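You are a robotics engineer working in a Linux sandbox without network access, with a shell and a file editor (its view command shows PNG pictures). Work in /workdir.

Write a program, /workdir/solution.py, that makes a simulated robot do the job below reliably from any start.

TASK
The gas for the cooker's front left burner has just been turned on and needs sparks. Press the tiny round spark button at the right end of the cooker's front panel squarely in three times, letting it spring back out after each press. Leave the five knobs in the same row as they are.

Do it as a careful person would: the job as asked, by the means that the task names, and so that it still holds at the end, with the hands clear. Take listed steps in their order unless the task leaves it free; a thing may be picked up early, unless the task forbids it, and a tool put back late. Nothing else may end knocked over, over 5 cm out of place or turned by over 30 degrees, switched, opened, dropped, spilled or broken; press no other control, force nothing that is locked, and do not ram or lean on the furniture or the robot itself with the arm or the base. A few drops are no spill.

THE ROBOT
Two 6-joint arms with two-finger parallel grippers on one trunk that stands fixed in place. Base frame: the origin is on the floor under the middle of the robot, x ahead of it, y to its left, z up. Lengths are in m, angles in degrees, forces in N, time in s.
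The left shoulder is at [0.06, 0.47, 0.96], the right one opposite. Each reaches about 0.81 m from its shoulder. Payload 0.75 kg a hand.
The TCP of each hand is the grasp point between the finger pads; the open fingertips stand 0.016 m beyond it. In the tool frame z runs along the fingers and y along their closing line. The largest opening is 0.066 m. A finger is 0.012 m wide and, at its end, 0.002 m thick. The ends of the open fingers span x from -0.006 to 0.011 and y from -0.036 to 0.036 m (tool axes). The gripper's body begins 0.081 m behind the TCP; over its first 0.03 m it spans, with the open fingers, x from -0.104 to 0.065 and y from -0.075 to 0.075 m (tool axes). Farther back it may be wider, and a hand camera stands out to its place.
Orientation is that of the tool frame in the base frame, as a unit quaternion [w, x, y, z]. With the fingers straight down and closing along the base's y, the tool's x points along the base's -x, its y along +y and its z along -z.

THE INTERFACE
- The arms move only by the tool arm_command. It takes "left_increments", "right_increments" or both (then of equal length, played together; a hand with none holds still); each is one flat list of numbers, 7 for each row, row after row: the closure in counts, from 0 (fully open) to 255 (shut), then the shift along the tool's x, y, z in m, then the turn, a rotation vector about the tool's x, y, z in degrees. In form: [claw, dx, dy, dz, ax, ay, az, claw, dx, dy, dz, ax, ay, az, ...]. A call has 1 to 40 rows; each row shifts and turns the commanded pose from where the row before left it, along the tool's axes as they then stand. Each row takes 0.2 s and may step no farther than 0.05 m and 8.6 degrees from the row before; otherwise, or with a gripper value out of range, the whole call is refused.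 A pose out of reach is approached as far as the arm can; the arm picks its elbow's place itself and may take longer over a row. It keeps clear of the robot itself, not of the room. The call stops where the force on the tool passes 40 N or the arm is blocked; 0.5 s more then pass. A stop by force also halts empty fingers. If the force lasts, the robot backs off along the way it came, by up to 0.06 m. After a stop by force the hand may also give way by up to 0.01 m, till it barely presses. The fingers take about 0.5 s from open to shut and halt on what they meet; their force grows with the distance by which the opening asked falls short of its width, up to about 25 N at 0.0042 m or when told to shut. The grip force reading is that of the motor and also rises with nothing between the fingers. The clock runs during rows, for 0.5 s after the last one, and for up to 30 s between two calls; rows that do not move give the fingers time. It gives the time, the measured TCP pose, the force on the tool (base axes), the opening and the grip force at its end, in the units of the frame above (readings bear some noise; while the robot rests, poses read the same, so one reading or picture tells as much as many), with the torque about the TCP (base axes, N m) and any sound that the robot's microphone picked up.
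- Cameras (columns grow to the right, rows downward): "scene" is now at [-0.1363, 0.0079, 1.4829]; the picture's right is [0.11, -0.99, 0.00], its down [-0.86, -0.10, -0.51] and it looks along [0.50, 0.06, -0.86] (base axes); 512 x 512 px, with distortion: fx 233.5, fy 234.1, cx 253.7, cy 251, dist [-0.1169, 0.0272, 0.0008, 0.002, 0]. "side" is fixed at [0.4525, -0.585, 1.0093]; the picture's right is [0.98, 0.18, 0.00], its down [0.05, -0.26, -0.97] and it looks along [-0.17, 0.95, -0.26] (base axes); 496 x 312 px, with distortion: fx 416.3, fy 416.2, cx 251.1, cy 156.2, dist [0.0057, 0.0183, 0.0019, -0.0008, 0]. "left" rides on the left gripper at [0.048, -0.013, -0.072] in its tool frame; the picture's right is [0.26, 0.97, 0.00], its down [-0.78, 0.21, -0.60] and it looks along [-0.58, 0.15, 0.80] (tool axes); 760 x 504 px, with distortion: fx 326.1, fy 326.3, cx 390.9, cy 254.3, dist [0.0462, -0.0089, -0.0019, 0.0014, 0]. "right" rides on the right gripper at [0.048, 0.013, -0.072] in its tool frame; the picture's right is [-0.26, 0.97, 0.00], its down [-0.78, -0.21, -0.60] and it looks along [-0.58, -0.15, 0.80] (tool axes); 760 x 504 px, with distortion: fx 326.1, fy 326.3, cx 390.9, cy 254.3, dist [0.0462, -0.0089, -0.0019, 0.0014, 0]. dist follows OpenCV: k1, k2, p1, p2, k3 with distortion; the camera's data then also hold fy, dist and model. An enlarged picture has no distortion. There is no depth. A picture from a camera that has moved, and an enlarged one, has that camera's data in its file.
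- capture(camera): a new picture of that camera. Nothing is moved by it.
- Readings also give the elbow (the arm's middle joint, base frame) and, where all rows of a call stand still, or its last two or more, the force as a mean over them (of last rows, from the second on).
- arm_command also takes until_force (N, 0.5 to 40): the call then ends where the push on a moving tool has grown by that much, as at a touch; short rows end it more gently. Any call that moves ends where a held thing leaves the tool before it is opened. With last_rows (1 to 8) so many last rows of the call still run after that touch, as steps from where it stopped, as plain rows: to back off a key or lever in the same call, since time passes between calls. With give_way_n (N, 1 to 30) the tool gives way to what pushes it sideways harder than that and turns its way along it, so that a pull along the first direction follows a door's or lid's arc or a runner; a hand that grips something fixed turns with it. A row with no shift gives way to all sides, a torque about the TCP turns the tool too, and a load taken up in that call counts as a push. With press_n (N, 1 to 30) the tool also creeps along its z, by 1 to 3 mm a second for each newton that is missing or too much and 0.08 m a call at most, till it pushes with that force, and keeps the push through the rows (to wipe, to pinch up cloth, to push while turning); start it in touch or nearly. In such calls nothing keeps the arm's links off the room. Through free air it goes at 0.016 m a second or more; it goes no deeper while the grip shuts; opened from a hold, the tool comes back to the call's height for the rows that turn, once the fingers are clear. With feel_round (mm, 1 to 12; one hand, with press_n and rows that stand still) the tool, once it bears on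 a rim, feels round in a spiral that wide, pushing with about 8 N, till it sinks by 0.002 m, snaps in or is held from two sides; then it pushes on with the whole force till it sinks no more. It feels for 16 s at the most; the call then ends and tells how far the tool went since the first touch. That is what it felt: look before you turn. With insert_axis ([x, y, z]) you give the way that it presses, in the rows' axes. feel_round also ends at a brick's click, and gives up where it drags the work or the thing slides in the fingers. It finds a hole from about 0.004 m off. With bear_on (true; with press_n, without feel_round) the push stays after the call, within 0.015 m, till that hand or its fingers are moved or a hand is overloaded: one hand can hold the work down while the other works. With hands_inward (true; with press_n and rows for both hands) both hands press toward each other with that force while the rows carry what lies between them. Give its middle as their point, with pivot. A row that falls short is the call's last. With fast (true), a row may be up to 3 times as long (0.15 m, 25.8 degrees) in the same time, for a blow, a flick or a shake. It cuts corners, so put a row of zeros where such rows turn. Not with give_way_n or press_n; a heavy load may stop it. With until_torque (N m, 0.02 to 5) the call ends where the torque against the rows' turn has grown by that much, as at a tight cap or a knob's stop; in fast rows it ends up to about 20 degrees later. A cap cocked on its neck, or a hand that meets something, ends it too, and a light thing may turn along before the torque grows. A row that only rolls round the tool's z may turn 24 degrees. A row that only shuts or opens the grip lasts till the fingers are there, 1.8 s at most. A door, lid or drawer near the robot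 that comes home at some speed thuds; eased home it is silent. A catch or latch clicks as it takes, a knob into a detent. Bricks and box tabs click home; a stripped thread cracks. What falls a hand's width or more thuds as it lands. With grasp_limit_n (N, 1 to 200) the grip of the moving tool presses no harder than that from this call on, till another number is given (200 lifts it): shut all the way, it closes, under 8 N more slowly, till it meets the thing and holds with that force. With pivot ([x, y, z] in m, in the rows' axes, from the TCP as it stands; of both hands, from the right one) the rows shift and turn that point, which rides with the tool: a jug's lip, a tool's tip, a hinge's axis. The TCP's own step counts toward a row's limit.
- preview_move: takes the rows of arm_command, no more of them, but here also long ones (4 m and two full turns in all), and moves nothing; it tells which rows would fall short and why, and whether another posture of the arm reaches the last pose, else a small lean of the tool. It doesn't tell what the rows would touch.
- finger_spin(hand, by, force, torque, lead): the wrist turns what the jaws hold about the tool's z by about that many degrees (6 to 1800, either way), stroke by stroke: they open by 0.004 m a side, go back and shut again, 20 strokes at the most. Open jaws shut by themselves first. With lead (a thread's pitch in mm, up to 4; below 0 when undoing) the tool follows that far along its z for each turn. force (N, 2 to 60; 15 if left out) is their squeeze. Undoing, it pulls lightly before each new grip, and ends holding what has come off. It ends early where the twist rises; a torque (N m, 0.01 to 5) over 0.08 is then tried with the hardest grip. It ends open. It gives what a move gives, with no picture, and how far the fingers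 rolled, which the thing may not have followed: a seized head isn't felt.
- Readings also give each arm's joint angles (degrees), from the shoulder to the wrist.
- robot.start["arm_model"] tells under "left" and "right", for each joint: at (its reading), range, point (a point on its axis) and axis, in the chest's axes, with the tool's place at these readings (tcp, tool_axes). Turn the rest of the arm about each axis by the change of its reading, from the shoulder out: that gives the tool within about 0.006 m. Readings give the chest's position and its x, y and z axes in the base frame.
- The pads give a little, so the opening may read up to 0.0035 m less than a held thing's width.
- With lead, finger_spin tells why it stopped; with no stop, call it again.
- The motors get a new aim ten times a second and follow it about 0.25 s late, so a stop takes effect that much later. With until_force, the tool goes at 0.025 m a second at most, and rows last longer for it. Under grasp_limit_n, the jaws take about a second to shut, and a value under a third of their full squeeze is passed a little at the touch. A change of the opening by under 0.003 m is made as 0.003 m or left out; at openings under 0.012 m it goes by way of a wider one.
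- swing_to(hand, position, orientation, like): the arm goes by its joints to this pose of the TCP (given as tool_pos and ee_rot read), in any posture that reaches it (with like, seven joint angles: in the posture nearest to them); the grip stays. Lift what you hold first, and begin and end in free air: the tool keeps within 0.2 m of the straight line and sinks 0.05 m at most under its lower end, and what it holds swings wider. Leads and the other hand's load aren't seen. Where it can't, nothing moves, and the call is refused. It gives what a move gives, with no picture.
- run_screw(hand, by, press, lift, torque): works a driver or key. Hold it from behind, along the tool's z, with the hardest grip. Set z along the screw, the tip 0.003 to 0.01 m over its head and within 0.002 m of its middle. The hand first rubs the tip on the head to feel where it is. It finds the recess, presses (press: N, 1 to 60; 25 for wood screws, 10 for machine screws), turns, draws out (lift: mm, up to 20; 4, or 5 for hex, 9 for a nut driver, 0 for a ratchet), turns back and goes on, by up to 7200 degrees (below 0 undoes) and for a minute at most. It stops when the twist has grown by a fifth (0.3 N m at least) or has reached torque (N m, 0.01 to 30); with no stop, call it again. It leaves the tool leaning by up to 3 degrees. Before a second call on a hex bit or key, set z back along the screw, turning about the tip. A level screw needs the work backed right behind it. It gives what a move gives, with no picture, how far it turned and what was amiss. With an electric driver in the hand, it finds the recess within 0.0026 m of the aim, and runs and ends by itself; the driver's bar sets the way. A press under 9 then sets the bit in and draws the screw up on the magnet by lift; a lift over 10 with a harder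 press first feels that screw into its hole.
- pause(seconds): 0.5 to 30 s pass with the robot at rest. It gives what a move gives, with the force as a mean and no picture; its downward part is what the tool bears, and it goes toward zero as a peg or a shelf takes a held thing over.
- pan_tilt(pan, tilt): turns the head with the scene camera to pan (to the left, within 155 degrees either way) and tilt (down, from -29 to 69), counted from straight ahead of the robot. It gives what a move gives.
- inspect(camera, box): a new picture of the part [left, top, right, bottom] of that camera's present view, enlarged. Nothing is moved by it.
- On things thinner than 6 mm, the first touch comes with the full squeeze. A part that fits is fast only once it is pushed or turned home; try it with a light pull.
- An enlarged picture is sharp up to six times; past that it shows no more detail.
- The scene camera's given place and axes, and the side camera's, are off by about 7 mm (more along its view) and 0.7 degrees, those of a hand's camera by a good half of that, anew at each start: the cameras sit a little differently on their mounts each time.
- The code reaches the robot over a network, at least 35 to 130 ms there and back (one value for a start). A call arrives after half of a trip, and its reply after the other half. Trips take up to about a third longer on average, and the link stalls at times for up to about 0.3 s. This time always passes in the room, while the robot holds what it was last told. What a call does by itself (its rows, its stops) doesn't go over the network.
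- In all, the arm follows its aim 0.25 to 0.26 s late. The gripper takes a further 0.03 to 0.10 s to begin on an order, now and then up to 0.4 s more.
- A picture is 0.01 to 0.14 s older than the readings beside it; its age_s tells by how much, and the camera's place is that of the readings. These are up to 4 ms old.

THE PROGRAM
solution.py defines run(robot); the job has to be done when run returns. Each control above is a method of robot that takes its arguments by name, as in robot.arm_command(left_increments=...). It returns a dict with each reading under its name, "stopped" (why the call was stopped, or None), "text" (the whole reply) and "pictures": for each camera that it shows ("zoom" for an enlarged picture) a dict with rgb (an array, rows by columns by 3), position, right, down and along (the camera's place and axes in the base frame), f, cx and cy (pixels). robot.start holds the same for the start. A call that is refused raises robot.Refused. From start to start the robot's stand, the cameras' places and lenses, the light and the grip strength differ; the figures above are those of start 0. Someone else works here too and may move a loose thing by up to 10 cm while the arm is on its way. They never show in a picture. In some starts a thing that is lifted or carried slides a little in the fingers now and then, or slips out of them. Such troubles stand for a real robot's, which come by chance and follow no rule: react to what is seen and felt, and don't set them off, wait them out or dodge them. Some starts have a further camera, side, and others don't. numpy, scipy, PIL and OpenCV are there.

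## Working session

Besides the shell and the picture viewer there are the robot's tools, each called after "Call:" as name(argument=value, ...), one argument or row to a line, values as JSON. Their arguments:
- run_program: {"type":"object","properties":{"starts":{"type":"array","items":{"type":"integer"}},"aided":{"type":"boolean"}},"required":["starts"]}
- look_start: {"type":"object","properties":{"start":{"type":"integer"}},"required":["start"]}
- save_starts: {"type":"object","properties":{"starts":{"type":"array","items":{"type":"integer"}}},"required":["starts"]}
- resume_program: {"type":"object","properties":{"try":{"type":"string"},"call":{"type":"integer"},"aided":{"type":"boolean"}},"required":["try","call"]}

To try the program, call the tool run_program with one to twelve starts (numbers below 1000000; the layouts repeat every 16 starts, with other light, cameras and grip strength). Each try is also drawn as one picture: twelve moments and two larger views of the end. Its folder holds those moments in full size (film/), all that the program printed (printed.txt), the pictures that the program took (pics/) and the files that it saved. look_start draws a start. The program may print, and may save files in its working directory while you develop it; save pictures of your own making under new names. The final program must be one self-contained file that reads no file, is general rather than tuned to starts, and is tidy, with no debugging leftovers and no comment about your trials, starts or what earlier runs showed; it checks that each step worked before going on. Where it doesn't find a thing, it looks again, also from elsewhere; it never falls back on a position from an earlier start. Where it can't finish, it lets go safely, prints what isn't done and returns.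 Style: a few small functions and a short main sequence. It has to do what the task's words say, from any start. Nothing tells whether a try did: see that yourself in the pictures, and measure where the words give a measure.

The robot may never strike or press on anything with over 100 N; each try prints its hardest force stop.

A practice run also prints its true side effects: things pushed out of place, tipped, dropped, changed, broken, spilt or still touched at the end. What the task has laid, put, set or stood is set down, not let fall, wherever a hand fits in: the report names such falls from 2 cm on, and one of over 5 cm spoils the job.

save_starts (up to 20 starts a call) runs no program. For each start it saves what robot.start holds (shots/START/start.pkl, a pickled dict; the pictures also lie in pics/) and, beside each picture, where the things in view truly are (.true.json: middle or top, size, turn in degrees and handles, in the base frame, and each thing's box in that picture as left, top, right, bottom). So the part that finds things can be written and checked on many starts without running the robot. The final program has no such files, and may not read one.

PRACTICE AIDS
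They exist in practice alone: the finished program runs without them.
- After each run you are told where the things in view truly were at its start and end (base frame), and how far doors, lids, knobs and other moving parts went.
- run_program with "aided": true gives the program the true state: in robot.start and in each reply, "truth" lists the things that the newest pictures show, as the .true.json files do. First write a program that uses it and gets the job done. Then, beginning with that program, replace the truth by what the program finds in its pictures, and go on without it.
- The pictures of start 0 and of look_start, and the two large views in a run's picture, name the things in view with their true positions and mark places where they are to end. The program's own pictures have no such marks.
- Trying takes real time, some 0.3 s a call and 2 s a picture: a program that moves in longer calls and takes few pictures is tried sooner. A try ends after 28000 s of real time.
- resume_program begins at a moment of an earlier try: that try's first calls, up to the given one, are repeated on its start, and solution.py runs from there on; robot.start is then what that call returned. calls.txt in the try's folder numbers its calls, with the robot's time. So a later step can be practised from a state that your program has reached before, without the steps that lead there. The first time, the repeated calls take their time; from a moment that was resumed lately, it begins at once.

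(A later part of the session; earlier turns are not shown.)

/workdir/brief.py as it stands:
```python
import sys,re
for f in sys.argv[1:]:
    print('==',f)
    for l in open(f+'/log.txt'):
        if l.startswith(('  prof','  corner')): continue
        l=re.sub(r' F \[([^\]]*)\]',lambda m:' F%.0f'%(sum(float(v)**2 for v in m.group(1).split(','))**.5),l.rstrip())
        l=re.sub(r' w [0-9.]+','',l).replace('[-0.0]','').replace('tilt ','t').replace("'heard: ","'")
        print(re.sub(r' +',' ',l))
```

Call:
run_program(
  starts=[100,101,102,103,104,105,106,107],
)

```text
start 100: the program ran to its end; ended at 63 s after 68 calls; force stops 0; side effects: none; picture: runs/010_start100/film.png
truly, at the start (base frame, m): spark button middle [0.529, 0.042, 0.715], slid to -0.0 (shut 0.0, open 0.004); right back burner knob middle [0.523, 0.197, 0.715], turned to 0.0 degrees (shut 0.0, open 160.0); oven knob middle [0.523, 0.267, 0.715], turned to 0.0 degrees (shut 0.0, open 190.0); right front burner knob middle [0.523, 0.127, 0.715], turned to 0.0 degrees (shut 0.0, open 160.0); left back burner knob middle [0.523, 0.337, 0.715], turned to 0.0 degrees (shut 0.0, open 160.0); left front burner knob middle [0.523, 0.407, 0.715], turned to 90.0 degrees (shut 0.0, open 160.0); kettle middle [0.669, 0.349, 0.94], turned 125.0 degrees; kettle lid middle [0.66, 0.362, 0.955], turned 0.0 degrees; pasta pot middle [0.835, 0.132, 0.908], turned 135.0 degrees; oven door middle [0.539, 0.237, 0.444], turned to 0.0 degrees (shut 0.0, open 88.0); colander middle [0.835, 0.132, 0.965], turned 0.0 degrees; printed tea towel middle [0.664, -0.45, 0.831], its own corners [[0.564, -0.608, 0.831], [0.572, -0.607, 0.833], [0.547, -0.31, 0.833], [0.547, -0.311,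 0.831]], 52% lying open
truly, at the end (base frame, m): spark button middle [0.529, 0.042, 0.715], slid to -0.0 (shut 0.0, open 0.004); left front burner knob middle [0.523, 0.407, 0.715], turned to 90.0 degrees (shut 0.0, open 160.0); left back burner knob middle [0.523, 0.337, 0.715], turned to 0.0 degrees (shut 0.0, open 160.0); kettle lid middle [0.66, 0.362, 0.955], turned 0.0 degrees; oven knob middle [0.523, 0.267, 0.715], turned to 0.0 degrees (shut 0.0, open 190.0); kettle middle [0.669, 0.349, 0.94], turned 125.0 degrees; printed tea towel middle [0.664, -0.45, 0.831], its own corners [[0.564, -0.608, 0.831], [0.572, -0.607, 0.833], [0.547, -0.31, 0.833], [0.547, -0.311, 0.831]], 52% lying open; right back burner knob middle [0.523, 0.197, 0.715], turned to 0.0 degrees (shut 0.0, open 160.0)
truly, parts that move: spark button slides from 0 (shut) to 4 (open) mm: -0 at the start, -0 to 4 on the way, -0 at the end; right back burner knob turns from 0 (shut) to 160 (open) degrees: 0 at the start, 0 to 0 on the way, 0 at the end; oven knob turns from 0 (shut) to 190 (open) degrees: 0 at the start, 0 to 0 on the way, 0 at the end; right front burner knob turns from 0 (shut) to 160 (open) degrees: 0 at the start, 0 to 0 on the way, 0 at the end; left back burner knob turns from 0 (shut) to 160 (open) degrees: 0 at the start, 0 to 0 on the way, 0 at the end; left front burner knob turns from 0 (shut) to 160 (open) degrees: 90 at the start, 90 to 90 on the way, 90 at the end; oven door turns from 0 (shut) to 88 (open) degrees: 0 at the start, 0 to 0 on the way, 0 at the end
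Pressed the spark button 3 times.

start 101: the program ran to its end; ended at 63 s after 67 calls; force stops 0; side effects: none; picture: runs/010_start101/film.png
truly, at the start (base frame, m): spark button middle [0.479, -0.008, 0.715], slid to -0.0 (shut 0.0, open 0.004); right back burner knob middle [0.473, 0.147, 0.715], turned to 0.0 degrees (shut 0.0, open 160.0); oven knob middle [0.473, 0.217, 0.715], turned to 0.0 degrees (shut 0.0, open 190.0); right front burner knob middle [0.473, 0.077, 0.715], turned to 0.0 degrees (shut 0.0, open 160.0); left back burner knob middle [0.473, 0.287, 0.715], turned to 0.0 degrees (shut 0.0, open 160.0); kettle middle [0.619, 0.299, 0.94], turned 125.0 degrees; kettle lid middle [0.61, 0.312, 0.955], turned 0.0 degrees; left front burner knob middle [0.473, 0.357, 0.715], turned to 90.0 degrees (shut 0.0, open 160.0); printed tea towel middle [0.614, -0.5, 0.831], its own corners [[0.514, -0.658, 0.831], [0.522, -0.657, 0.833], [0.497, -0.36, 0.833], [0.497, -0.361, 0.831]], 52% lying open; pasta pot middle [0.785, 0.082, 0.908], turned 135.0 degrees; colander middle [0.785, 0.082, 0.965], turned 0.0 degrees; oven door middle [0.489, 0.187, 0.444], turned to 0.0 degrees (shut 0.0, open 88.0)
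truly, at the end (base frame, m): spark button middle [0.479, -0.008, 0.715], slid to -0.0 (shut 0.0, open 0.004); left front burner knob middle [0.473, 0.357, 0.715], turned to 90.0 degrees (shut 0.0, open 160.0); left back burner knob middle [0.473, 0.287, 0.715], turned to 0.0 degrees (shut 0.0, open 160.0); kettle lid middle [0.61, 0.312, 0.955], turned 0.0 degrees; kettle middle [0.619, 0.299, 0.94], turned 125.0 degrees; printed tea towel middle [0.614, -0.5, 0.831], its own corners [[0.514, -0.658, 0.831], [0.522, -0.657, 0.833], [0.497, -0.36, 0.833], [0.497, -0.361, 0.831]], 52% lying open; oven knob middle [0.473, 0.217, 0.715], turned to 0.0 degrees (shut 0.0, open 190.0); right back burner knob middle [0.473, 0.147, 0.715], turned to 0.0 degrees (shut 0.0, open 160.0)
truly, parts that move: spark button slides from 0 (shut) to 4 (open) mm: -0 at the start, -0 to 4 on the way, -0 at the end; right back burner knob turns from 0 (shut) to 160 (open) degrees: 0 at the start, 0 to 0 on the way, 0 at the end; oven knob turns from 0 (shut) to 190 (open) degrees: 0 at the start, 0 to 0 on the way, 0 at the end; right front burner knob turns from 0 (shut) to 160 (open) degrees: 0 at the start, 0 to 0 on the way, 0 at the end; left back burner knob turns from 0 (shut) to 160 (open) degrees: 0 at the start, 0 to 0 on the way, 0 at the end; left front burner knob turns from 0 (shut) to 160 (open) degrees: 90 at the start, 90 to 90 on the way, 90 at the end; oven door turns from 0 (shut) to 88 (open) degrees: 0 at the start, 0 to 0 on the way, 0 at the end
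Pressed the spark button 3 times.

start 102: the program ran to its end; ended at 60 s after 67 calls; force stops 0; side effects: none; picture: runs/010_start102/film.png
truly, at the start (base frame, m): spark button middle [0.479, 0.042, 0.715], slid to -0.0 (shut 0.0, open 0.004); right back burner knob middle [0.473, 0.197, 0.715], turned to 0.0 degrees (shut 0.0, open 160.0); right front burner knob middle [0.473, 0.127, 0.715], turned to 0.0 degrees (shut 0.0, open 160.0); oven knob middle [0.473, 0.267, 0.715], turned to 0.0 degrees (shut 0.0, open 190.0); left back burner knob middle [0.473, 0.337, 0.715], turned to 0.0 degrees (shut 0.0, open 160.0); kettle middle [0.619, 0.349, 0.94], turned 125.0 degrees; kettle lid middle [0.61, 0.362, 0.955], turned 0.0 degrees; left front burner knob middle [0.473, 0.407, 0.715], turned to 90.0 degrees (shut 0.0, open 160.0); pasta pot middle [0.785, 0.132, 0.908], turned 135.0 degrees; colander middle [0.785, 0.132, 0.965], turned 0.0 degrees
truly, at the end (base frame, m): spark button middle [0.479, 0.042, 0.715], slid to -0.0 (shut 0.0, open 0.004); left front burner knob middle [0.473, 0.407, 0.715], turned to 90.0 degrees (shut 0.0, open 160.0); left back burner knob middle [0.473, 0.337, 0.715], turned to 0.0 degrees (shut 0.0, open 160.0); kettle lid middle [0.61, 0.362, 0.955], turned 0.0 degrees; kettle middle [0.619, 0.349, 0.94], turned 125.0 degrees; oven knob middle [0.473, 0.267, 0.715], turned to 0.0 degrees (shut 0.0, open 190.0); printed tea towel middle [0.614, -0.45, 0.831], its own corners [[0.514, -0.608, 0.831], [0.522, -0.607, 0.833], [0.497, -0.31, 0.833], [0.497, -0.311, 0.831]], 52% lying open; right back burner knob middle [0.473, 0.197, 0.715], turned to 0.0 degrees (shut 0.0, open 160.0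); right front burner knob middle [0.473, 0.127, 0.715], turned to 0.0 degrees (shut 0.0, open 160.0)
truly, parts that move: spark button slides from 0 (shut) to 4 (open) mm: -0 at the start, -0 to 4 on the way, -0 at the end; right back burner knob turns from 0 (shut) to 160 (open) degrees: 0 at the start, 0 to 0 on the way, 0 at the end; right front burner knob turns from 0 (shut) to 160 (open) degrees: 0 at the start, 0 to 0 on the way, 0 at the end; oven knob turns from 0 (shut) to 190 (open) degrees: 0 at the start, 0 to 0 on the way, 0 at the end; left back burner knob turns from 0 (shut) to 160 (open) degrees: 0 at the start, 0 to 0 on the way, 0 at the end; left front burner knob turns from 0 (shut) to 160 (open) degrees: 90 at the start, 90 to 90 on the way, 90 at the end; oven door turns from 0 (shut) to 88 (open) degrees: 0 at the start, 0 to 0 on the way, 0 at the end
Pressed the spark button 3 times.

start 103: the program ran to its end; ended at 60 s after 63 calls; force stops 0; side effects: none; picture: runs/010_start103/film.png
truly, at the start (base frame, m): spark button middle [0.529, -0.058, 0.715], slid to -0.0 (shut 0.0, open 0.004); right back burner knob middle [0.523, 0.097, 0.715], turned to 0.0 degrees (shut 0.0, open 160.0); oven knob middle [0.523, 0.167, 0.715], turned to 0.0 degrees (shut 0.0, open 190.0); right front burner knob middle [0.523, 0.027, 0.715], turned to 0.0 degrees (shut 0.0, open 160.0); left back burner knob middle [0.523, 0.237, 0.715], turned to 0.0 degrees (shut 0.0, open 160.0); left front burner knob middle [0.523, 0.307, 0.715], turned to 90.0 degrees (shut 0.0, open 160.0); printed tea towel middle [0.664, -0.55, 0.831], its own corners [[0.564, -0.708, 0.831], [0.572, -0.707, 0.833], [0.547, -0.41, 0.833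], [0.547, -0.411, 0.831]], 52% lying open; kettle middle [0.669, 0.249, 0.94], turned 125.0 degrees; kettle lid middle [0.66, 0.262, 0.955], turned 0.0 degrees; oven door middle [0.539, 0.137, 0.444], turned to 0.0 degrees (shut 0.0, open 88.0); pasta pot middle [0.835, 0.032, 0.908], turned 135.0 degrees
truly, at the end (base frame, m): spark button middle [0.529, -0.058, 0.715], slid to -0.0 (shut 0.0, open 0.004); left front burner knob middle [0.523, 0.307, 0.715], turned to 90.0 degrees (shut 0.0, open 160.0); left back burner knob middle [0.523, 0.237, 0.715], turned to 0.0 degrees (shut 0.0, open 160.0); kettle lid middle [0.66, 0.262, 0.955], turned 0.0 degrees; printed tea towel middle [0.664, -0.55, 0.831], its own corners [[0.564, -0.708, 0.831], [0.572, -0.707, 0.833], [0.547, -0.41, 0.833], [0.547, -0.411, 0.831]], 52% lying open; kettle middle [0.669, 0.249, 0.94], turned 125.0 degrees; oven knob middle [0.523, 0.167, 0.715], turned to 0.0 degrees (shut 0.0, open 190.0)
truly, parts that move: spark button slides from 0 (shut) to 4 (open) mm: -0 at the start, -0 to 4 on the way, -0 at the end; right back burner knob turns from 0 (shut) to 160 (open) degrees: 0 at the start, 0 to 0 on the way, 0 at the end; oven knob turns from 0 (shut) to 190 (open) degrees: 0 at the start, 0 to 0 on the way, 0 at the end; right front burner knob turns from 0 (shut) to 160 (open) degrees: 0 at the start, 0 to 0 on the way, 0 at the end; left back burner knob turns from 0 (shut) to 160 (open) degrees: 0 at the start, 0 to 0 on the way, 0 at the end; left front burner knob turns from 0 (shut) to 160 (open) degrees: 90 at the start, 90 to 90 on the way, 90 at the end; oven door turns from 0 (shut) to 88 (open) degrees: 0 at the start, 0 to 0 on the way, 0 at the end
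Pressed the spark button 3 times.

start 104: the program ran to its end; ended at 62 s after 68 calls; force stops 0; side effects: none; picture: runs/010_start104/film.png
truly, at the start (base frame, m): spark button middle [0.529, 0.042, 0.715], slid to -0.0 (shut 0.0, open 0.004); oven knob middle [0.523, 0.267, 0.715], turned to 0.0 degrees (shut 0.0, open 190.0); left back burner knob middle [0.523, 0.337, 0.715], turned to 0.0 degrees (shut 0.0, open 160.0); right back burner knob middle [0.523, 0.197, 0.715], turned to 0.0 degrees (shut 0.0, open 160.0); left front burner knob middle [0.523, 0.407, 0.715], turned to 90.0 degrees (shut 0.0, open 160.0); kettle middle [0.669, 0.349, 0.94], turned 125.0 degrees; kettle lid middle [0.66, 0.362, 0.955], turned 0.0 degrees; right front burner knob middle [0.523, 0.127, 0.715], turned to 0.0 degrees (shut 0.0, open 160.0); printed tea towel middle [0.664, -0.45, 0.831], its own corners [[0.564, -0.608, 0.831], [0.572, -0.607, 0.833], [0.547, -0.31, 0.833], [0.547, -0.311, 0.831]], 52% lying open; pasta pot middle [0.835, 0.132, 0.908], turned 135.0 degrees; colander middle [0.835, 0.132, 0.965], turned 0.0 degrees
truly, at the end (base frame, m): spark button middle [0.529, 0.042, 0.715], slid to -0.0 (shut 0.0, open 0.004); left front burner knob middle [0.523, 0.407, 0.715], turned to 90.0 degrees (shut 0.0, open 160.0); left back burner knob middle [0.523, 0.337, 0.715], turned to 0.0 degrees (shut 0.0, open 160.0); kettle lid middle [0.66, 0.362, 0.955], turned 0.0 degrees; oven knob middle [0.523, 0.267, 0.715], turned to 0.0 degrees (shut 0.0, open 190.0); kettle middle [0.669, 0.349, 0.94], turned 125.0 degrees; printed tea towel middle [0.664, -0.45, 0.831], its own corners [[0.564, -0.608, 0.831], [0.572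, -0.607, 0.833], [0.547, -0.31, 0.833], [0.547, -0.311, 0.831]], 52% lying open; right back burner knob middle [0.523, 0.197, 0.715], turned to 0.0 degrees (shut 0.0, open 160.0)
truly, parts that move: spark button slides from 0 (shut) to 4 (open) mm: -0 at the start, -0 to 4 on the way, -0 at the end; oven knob turns from 0 (shut) to 190 (open) degrees: 0 at the start, 0 to 0 on the way, 0 at the end; left back burner knob turns from 0 (shut) to 160 (open) degrees: 0 at the start, 0 to 0 on the way, 0 at the end; right back burner knob turns from 0 (shut) to 160 (open) degrees: 0 at the start, 0 to 0 on the way, 0 at the end; left front burner knob turns from 0 (shut) to 160 (open) degrees: 90 at the start, 90 to 90 on the way, 90 at the end; right front burner knob turns from 0 (shut) to 160 (open) degrees: 0 at the start, 0 to 0 on the way, 0 at the end; oven door turns from 0 (shut) to 88 (open) degrees: 0 at the start, 0 to 0 on the way, 0 at the end
Pressed the spark button 3 times.

start 105: the program ran to its end; ended at 58 s after 64 calls; force stops 0; side effects: none; picture: runs/010_start105/film.png
truly, at the start (base frame, m): spark button middle [0.479, -0.008, 0.715], slid to -0.0 (shut 0.0, open 0.004); kettle middle [0.619, 0.299, 0.94], turned 125.0 degrees; kettle lid middle [0.61, 0.312, 0.955], turned 0.0 degrees; left back burner knob middle [0.473, 0.287, 0.715], turned to 0.0 degrees (shut 0.0, open 160.0); oven knob middle [0.473, 0.217, 0.715], turned to 0.0 degrees (shut 0.0, open 190.0); left front burner knob middle [0.473, 0.357, 0.715], turned to 90.0 degrees (shut 0.0, open 160.0); right back burner knob middle [0.473, 0.147, 0.715], turned to 0.0 degrees (shut 0.0, open 160.0); right front burner knob middle [0.473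, 0.077, 0.715], turned to 0.0 degrees (shut 0.0, open 160.0); pasta pot middle [0.785, 0.082, 0.908], turned 135.0 degrees; colander middle [0.785, 0.082, 0.965], turned 0.0 degrees; printed tea towel middle [0.614, -0.5, 0.831], its own corners [[0.514, -0.658, 0.831], [0.522, -0.657, 0.833], [0.497, -0.36, 0.833], [0.497, -0.361, 0.831]], 52% lying open; oven door middle [0.489, 0.187, 0.444], turned to 0.0 degrees (shut 0.0, open 88.0)
truly, at the end (base frame, m): spark button middle [0.479, -0.008, 0.715], slid to -0.0 (shut 0.0, open 0.004); left front burner knob middle [0.473, 0.357, 0.715], turned to 90.0 degrees (shut 0.0, open 160.0); left back burner knob middle [0.473, 0.287, 0.715], turned to 0.0 degrees (shut 0.0, open 160.0); kettle lid middle [0.61, 0.312, 0.955], turned 0.0 degrees; printed tea towel middle [0.614, -0.5, 0.831], its own corners [[0.514, -0.658, 0.831], [0.522, -0.657, 0.833], [0.497, -0.36, 0.833], [0.497, -0.361, 0.831]], 52% lying open; kettle middle [0.619, 0.299, 0.94], turned 125.0 degrees; oven knob middle [0.473, 0.217, 0.715], turned to 0.0 degrees (shut 0.0, open 190.0); right back burner knob middle [0.473, 0.147, 0.715], turned to 0.0 degrees (shut 0.0, open 160.0)
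truly, parts that move: spark button slides from 0 (shut) to 4 (open) mm: -0 at the start, -0 to 4 on the way, -0 at the end; left back burner knob turns from 0 (shut) to 160 (open) degrees: 0 at the start, 0 to 0 on the way, 0 at the end; oven knob turns from 0 (shut) to 190 (open) degrees: 0 at the start, 0 to 0 on the way, 0 at the end; left front burner knob turns from 0 (shut) to 160 (open) degrees: 90 at the start, 90 to 90 on the way, 90 at the end; right back burner knob turns from 0 (shut) to 160 (open) degrees: 0 at the start, 0 to 0 on the way, 0 at the end; right front burner knob turns from 0 (shut) to 160 (open) degrees: 0 at the start, 0 to 0 on the way, 0 at the end; oven door turns from 0 (shut) to 88 (open) degrees: 0 at the start, 0 to 0 on the way, 0 at the end
Pressed the spark button 3 times.

start 106: the program ran to its end; ended at 59 s after 65 calls; force stops 0; side effects: none; picture: runs/010_start106/film.png
truly, at the start (base frame, m): spark button middle [0.479, 0.042, 0.715], slid to -0.0 (shut 0.0, open 0.004); kettle middle [0.619, 0.349, 0.94], turned 125.0 degrees; kettle lid middle [0.61, 0.362, 0.955], turned 0.0 degrees; left back burner knob middle [0.473, 0.337, 0.715], turned to 0.0 degrees (shut 0.0, open 160.0); oven knob middle [0.473, 0.267, 0.715], turned to 0.0 degrees (shut 0.0, open 190.0); left front burner knob middle [0.473, 0.407, 0.715], turned to 90.0 degrees (shut 0.0, open 160.0); right back burner knob middle [0.473, 0.197, 0.715], turned to 0.0 degrees (shut 0.0, open 160.0); right front burner knob middle [0.473, 0.127, 0.715], turned to 0.0 degrees (shut 0.0, open 160.0); pasta pot middle [0.785, 0.132, 0.908], turned 135.0 degrees; colander middle [0.785, 0.132, 0.965], turned 0.0 degrees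; printed tea towel middle [0.614, -0.45, 0.831], its own corners [[0.514, -0.608, 0.831], [0.522, -0.607, 0.833], [0.497, -0.31, 0.833], [0.497, -0.311, 0.831]], 52% lying open
truly, at the end (base frame, m): spark button middle [0.479, 0.042, 0.715], slid to -0.0 (shut 0.0, open 0.004); left front burner knob middle [0.473, 0.407, 0.715], turned to 90.0 degrees (shut 0.0, open 160.0); left back burner knob middle [0.473, 0.337, 0.715], turned to 0.0 degrees (shut 0.0, open 160.0); kettle lid middle [0.61, 0.362, 0.955], turned 0.0 degrees; kettle middle [0.619, 0.349, 0.94], turned 125.0 degrees; oven knob middle [0.473, 0.267, 0.715], turned to 0.0 degrees (shut 0.0, open 190.0); printed tea towel middle [0.614, -0.45, 0.831], its own corners [[0.514, -0.608, 0.831], [0.522, -0.607, 0.833], [0.497, -0.31, 0.833], [0.497, -0.311, 0.831]], 52% lying open; right back burner knob middle [0.473, 0.197, 0.715], turned to 0.0 degrees (shut 0.0, open 160.0); right front burner knob middle [0.473, 0.127, 0.715], turned to 0.0 degrees (shut 0.0, open 160.0)
truly, parts that move: spark button slides from 0 (shut) to 4 (open) mm: -0 at the start, -0 to 4 on the way, -0 at the end; left back burner knob turns from 0 (shut) to 160 (open) degrees: 0 at the start, 0 to 0 on the way, 0 at the end; oven knob turns from 0 (shut) to 190 (open) degrees: 0 at the start, 0 to 0 on the way, 0 at the end; left front burner knob turns from 0 (shut) to 160 (open) degrees: 90 at the start, 90 to 90 on the way, 90 at the end; right back burner knob turns from 0 (shut) to 160 (open) degrees: 0 at the start, 0 to 0 on the way, 0 at the end; right front burner knob turns from 0 (shut) to 160 (open) degrees: 0 at the start, 0 to 0 on the way, 0 at the end; oven door turns from 0 (shut) to 88 (open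) degrees: 0 at the start, 0 to 0 on the way, 0 at the end
Pressed the spark button 3 times.

start 107: the program ran to its end; ended at 62 s after 69 calls; force stops 0; side effects: none; picture: runs/010_start107/film.png
truly, at the start (base frame, m): spark button middle [0.529, -0.058, 0.715], slid to -0.0 (shut 0.0, open 0.004); oven knob middle [0.523, 0.167, 0.715], turned to 0.0 degrees (shut 0.0, open 190.0); right back burner knob middle [0.523, 0.097, 0.715], turned to 0.0 degrees (shut 0.0, open 160.0); left back burner knob middle [0.523, 0.237, 0.715], turned to 0.0 degrees (shut 0.0, open 160.0); right front burner knob middle [0.523, 0.027, 0.715], turned to 0.0 degrees (shut 0.0, open 160.0); left front burner knob middle [0.523, 0.307, 0.715], turned to 90.0 degrees (shut 0.0, open 160.0); kettle middle [0.669, 0.249, 0.94], turned 125.0 degrees; kettle lid middle [0.66, 0.262, 0.955], turned 0.0 degrees; printed tea towel middle [0.664, -0.55, 0.831], its own corners [[0.564, -0.708, 0.831], [0.572, -0.707, 0.833], [0.547, -0.41, 0.833], [0.547, -0.411, 0.831]], 52% lying open
truly, at the end (base frame, m): spark button middle [0.529, -0.058, 0.715], slid to -0.0 (shut 0.0, open 0.004); left front burner knob middle [0.523, 0.307, 0.715], turned to 90.0 degrees (shut 0.0, open 160.0); left back burner knob middle [0.523, 0.237, 0.715], turned to 0.0 degrees (shut 0.0, open 160.0); kettle lid middle [0.66, 0.262, 0.955], turned 0.0 degrees; kettle middle [0.669, 0.249, 0.94], turned 125.0 degrees; oven knob middle [0.523, 0.167, 0.715], turned to 0.0 degrees (shut 0.0, open 190.0)
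truly, parts that move: spark button slides from 0 (shut) to 4 (open) mm: -0 at the start, -0 to 4 on the way, -0 at the end; oven knob turns from 0 (shut) to 190 (open) degrees: 0 at the start, 0 to 0 on the way, 0 at the end; right back burner knob turns from 0 (shut) to 160 (open) degrees: 0 at the start, 0 to 0 on the way, 0 at the end; left back burner knob turns from 0 (shut) to 160 (open) degrees: 0 at the start, 0 to 0 on the way, 0 at the end; right front burner knob turns from 0 (shut) to 160 (open) degrees: 0 at the start, 0 to 0 on the way, 0 at the end; left front burner knob turns from 0 (shut) to 160 (open) degrees: 90 at the start, 90 to 90 on the way, 90 at the end; oven door turns from 0 (shut) to 88 (open) degrees: 0 at the start, 0 to 0 on the way, 0 at the end
Pressed the spark button 3 times.
```

```bash
cd /workdir && python stats.py '010_*'; ls runs/010_start100; ls runs/010_start100/film; cat runs/010_start100/calls.txt | head -80
```

```text
100   | x+1.4 lat0.8 F20/26 now0.0 | x+1.3 lat1.0 F20/28 now0.0 | x+0.3 lat1.2 F19/27 now0.0 | t15 q68.8 wx0.262 disc0.89 rim0.47 pan 0.89/0.0 tips 1 lined 3 
101   | x+1.6 lat1.2 F21/31 now0.0 | x+1.4 lat0.9 F21/29 now0.0 | x+1.2 lat1.6 F16/29 now0.0 | t16 q68.6 wx0.250 disc0.91 rim0.55 pan 0.891/0.0 tips 1 lined 3 
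102   | x+1.4 lat1.4 F19/26 now0.0 | x+0.9 lat1.5 F19/28 now0.0 | x+1.8 lat1.2 F14/24 now0.0 | t12 q69.7 wx0.230 disc0.91 rim0.55 pan 0.9/0.0 tips 1 lined 3 
103   | x-1.7 lat0.9 F20/31 now0.0 | x-1.5 lat1.2 F18/29 now0.0 | x+0.0 lat0.7 F22/31 now0.0 | t17 q67.9 wx0.259 disc0.85 rim0.50 pan 0.875/0.0 tips 1 lined 3 
104   | x+0.0 lat1.4 F19/26 now0.0 | x+0.2 lat1.0 F20/30 now0.0 | x+0.7 lat1.2 F20/31 now0.0 | t16 q68.3 wx0.263 disc0.93 rim0.63 pan 0.88/0.0 tips 1 lined 3 
105   | x-1.0 lat1.5 F21/24 now0.0 | x-0.2 lat1.8 F19/20 now0.0 | x-0.1 lat1.4 F11/27 now0.0 | t22 q68.2 wx0.230 disc0.93 rim0.64 pan 0.903/0.0 tips 1 lined 3 
106   | x-0.5 lat0.9 F16/23 now0.0 | x-0.1 lat0.7 F19/28 now0.0 | x-1.0 lat0.6 F20/23 now0.0 | t14 q68.3 wx0.240 disc0.92 rim0.66 pan 0.899/0.0 tips 1 lined 3 
107   | x+0.6 lat1.4 F18/32 now0.0 | x+0.5 lat1.2 F23/32 now0.0 | x+1.2 lat1.8 F19/33 now0.0 | t13 q68.8 wx0.295 disc0.86 rim0.50 pan 0.871/0.0 tips 1 lined 3 
calls.txt
film
film.png
log.txt
pics
printed.txt
solution.py
00_0s.png
01_6s.png
02_12s.png
03_17s.png
04_22s.png
05_28s.png
06_38s.png
07_44s.png
08_49s.png
09_55s.png
10_61s.png
11_63s.png
1 1.4 s arm_command
2 3.0 s arm_command
3 4.2 s arm_command
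4 6.2 s arm_command
5 7.4 s pan_tilt
6 7.5 s inspect
7 11.6 s arm_command
8 13.7 s arm_command
9 13.8 s inspect
10 15.4 s arm_command
11 15.5 s inspect
12 15.6 s inspect
13 16.8 s arm_command
14 16.9 s inspect
15 17.7 s arm_command
16 18.5 s arm_command
17 19.3 s arm_command
18 20.1 s arm_command
19 20.9 s arm_command
20 21.7 s arm_command
21 21.8 s inspect
22 22.7 s arm_command
23 23.5 s arm_command
24 24.4 s arm_command
25 25.2 s arm_command
26 26.0 s arm_command
27 26.8 s arm_command
28 27.6 s arm_command
29 28.4 s arm_command
30 29.1 s arm_command
31 30.0 s arm_command
32 31.3 s arm_command
33 32.1 s arm_command
34 32.9 s arm_command
35 33.7 s arm_command
36 34.5 s arm_command
37 34.6 s inspect
38 35.9 s arm_command
39 36.7 s arm_command
40 37.5 s arm_command
41 38.3 s arm_command
42 39.1 s arm_command
43 40.0 s arm_command
44 40.7 s arm_command
45 41.5 s arm_command
46 42.3 s arm_command
47 43.1 s arm_command
48 43.9 s arm_command
49 45.2 s arm_command
50 46.0 s arm_command
51 46.8 s arm_command
52 47.6 s arm_command
53 48.4 s arm_command
54 48.5 s inspect
55 49.4 s arm_command
56 50.2 s arm_command
57 51.0 s arm_command
58 51.8 s arm_command
59 52.6 s arm_command
60 53.4 s arm_command
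61 54.2 s arm_command
62 55.0 s arm_command
63 55.8 s arm_command
64 56.6 s arm_command
65 57.4 s arm_command
66 59.7 s arm_command
67 60.9 s arm_command
68 63.1 s arm_command
```

View /workdir/runs/010_start103/film.png

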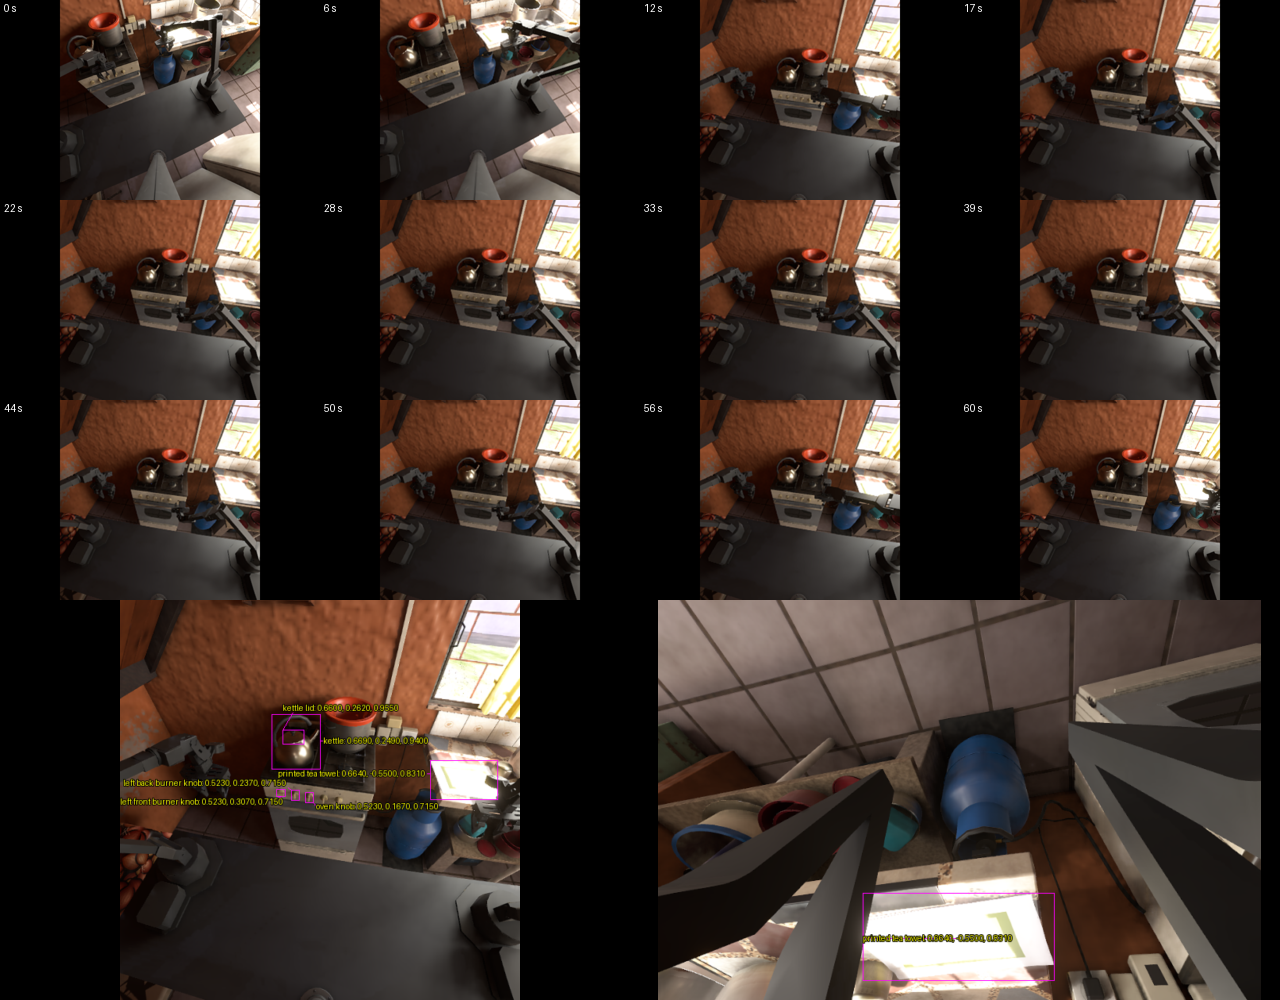

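```bash
cd /workdir && python brief.py runs/010_start105 | head -60; grep -n 'panel\|lined' runs/010_start10[15]/log.txt; ls shots | head -30
```

```text
== runs/010_start105
 0.0 l [0.501 0.256 0.871] F1 q 31.5 t90.7 wx 0.501
 0.0 r [ 0.44 -0.187 0.824] F1 q 32.4 t90.5 wx 0.440
 1.6 l [0.314 0.255 0.928] F14 q -5.3 t80.0 wx 0.275
 2.9 l [0.269 0.417 0.962] F12 q -26.3 t89.2 wx 0.264
 4.3 r [ 0.309 -0.186 0.927] F13 q 3.5 t80.1 wx 0.270
 6.0 r [ 0.27 -0.417 0.965] F12 q -26.0 t89.7 wx 0.267
panel [ 0.464 -0.017 0.725] 0.903 0.0
 11.7 r [ 0.344 -0.025 0.891] F17 q 30.8 t65.0 wx 0.251
 13.4 r [ 0.394 -0.014 0.736] F16 q 49.3 t52.4 wx 0.260
 disc 0.926 42.177 0.656
 rim 0.64 39.252 [ 0 -4]
 15.0 r [0.413 0.018 0.748] F14 q 53.0 t42.1 wx 0.251
 gap -0.0 1.013
 disc 0.927 38.436 0.623
 rim 0.639 36.995 [ 5 -5]
 16.6 r [0.436 0.015 0.725] F17 q 63.9 t22.8 wx 0.237
 disc 0.944 38.944 0.533
 rim 0.698 40.267 [ 1 -4]
 17.4 r [-19.5 3.2 9. ] F18 q 65.6 t22.4 wx 0.237
 18.2 r [-15.8 -0.2 2.9] F16 q 66.5 t22.4 wx 0.241
 18.9 r [-12.9 -0.7 0.6] F18 q 67.0 t22.2 wx 0.243
 disc 0.936 37.963 0.631
 rim 0.707 40.025 [ 1 -5]
lined [13.405 0.106 -1.77 ] [456.55 14.088 708.109]
PRESS [ 2.194 1.412 17.176]
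 19.8 r [-10.9 1.6 1.2] F19 q 67.2 t22.4 wx 0.246
 20.6 r [-7.8 0.3 -0.9] F18 q 67.5 t22.4 wx 0.249
 21.3 r [-4.8 -0.1 -0.8] F18 q 67.6 t22.3 wx 0.252
 22.1 r [-3.1 -0.4 -0.7] F18 q 67.7 t22.4 wx 0.254
 22.9 r [-0.9 -0. -0.2] F19 q 67.8 t22.3 wx 0.256
 23.6 r [-0.4 -0. -0.3] F19 q 67.8 t22.3 wx 0.256
 24.4 r [ 1.5 1.5 -0.3] F21 q 68.1 t22.4 wx 0.258 ['click']
 25.1 r [ 2.9 2.3 -0.5] F24 q 68.2 t22.6 wx 0.260
 25.9 r [-21.6 -6.7 -6.9] F21 q 66.7 t23.0 wx 0.236
 26.6 r [-26.5 -6.3 15. ] F20 q 63.1 t23.0 wx 0.231
 27.4 r [-23.3 1.1 23.1] F13 q 63.0 t22.5 wx 0.234
 28.2 r [-20.4 2.3 20.8] F17 q 63.7 t22.4 wx 0.236
 28.9 r [-18.1 0.2 12.4] F18 q 64.9 t22.4 wx 0.239
 29.7 r [-13.4 0.9 4.3] F17 q 66.5 t22.4 wx 0.243
 30.4 r [-12.5 -0.1 0.8] F18 q 67.0 t22.4 wx 0.244
 disc 0.942 37.922 0.559
 rim 0.718 40.442 [ 1 -5]
lined [12.071 0.318 -1.4 ] [455.615 14.196 708.017]
PRESS [ 2.194 1.412 17.176]
 31.8 r [-8.9 1.4 -0.2] F18 q 67.5 t22.6 wx 0.247
 32.6 r [-6.4 0.3 -0.8] F16 q 67.5 t22.5 wx 0.250
 33.3 r [-3.5 0.2 -0.3] F18 q 67.5 t22.5 wx 0.252
 34.1 r [-1.1 -0.8 0. ] F15 q 67.5 t22.5 wx 0.255
 34.9 r [-0. 1.3 0.2] F19 q 67.8 t22.5 wx 0.256
 35.7 r [1.4 1.5 0. ] F21 q 67.8 t22.6 wx 0.258
 36.5 r [ 2.3 1.7 -0.5] F19 q 68.0 t22.6 wx 0.258 ['click']
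 37.2 r [ 3.6 1.6 -0.4] F20 q 68.1 t22.6 wx 0.260
 38.0 r [-21.7 -7.1 -8.7] F21 q 67.0 t23.0 wx 0.235
 38.7 r [-24.6 -8.1 13.4] F19 q 63.3 t22.9 wx 0.232
 40.0 r [-21.1 0.4 22.1] F13 q 63.2 t22.4 wx 0.235
 40.8 r [-20. 2.1 19.8] F17 q 63.8 t22.3 wx 0.236
 41.5 r [-17.2 0.9 10.4] F17 q 65.3 t22.3 wx 0.238
 42.3 r [-12.5 -0.4 3.2] F18 q 66.6 t22.3 wx 0.243
 43.0 r [-12. 0.9 1.4] F18 q 67.1 t22.4 wx 0.244
runs/010_start101/log.txt:7:panel [ 0.476 -0.003  0.71 ] 0.891 0.0
runs/010_start101/log.txt:27:lined [11.651 -0.847 -2.089] [494.775  -7.804 731.5  ]
runs/010_start101/log.txt:47:lined [13.016 -0.699 -1.339] [494.659  -7.448 731.485]
runs/010_start101/log.txt:67:lined [12.638 -0.654 -2.141] [494.843  -7.486 731.737]
runs/010_start105/log.txt:7:panel [ 0.464 -0.017  0.725] 0.903 0.0
runs/010_start105/log.txt:26:lined [13.405  0.106 -1.77 ] [456.55   14.088 708.109]
runs/010_start105/log.txt:45:lined [12.071  0.318 -1.4  ] [455.615  14.196 708.017]
runs/010_start105/log.txt:64:lined [12.938 -0.628 -1.653] [456.106  14.197 708.073]
0
1
10
11
12
13
14
15
2
3
4
5
6
7
8
9
```

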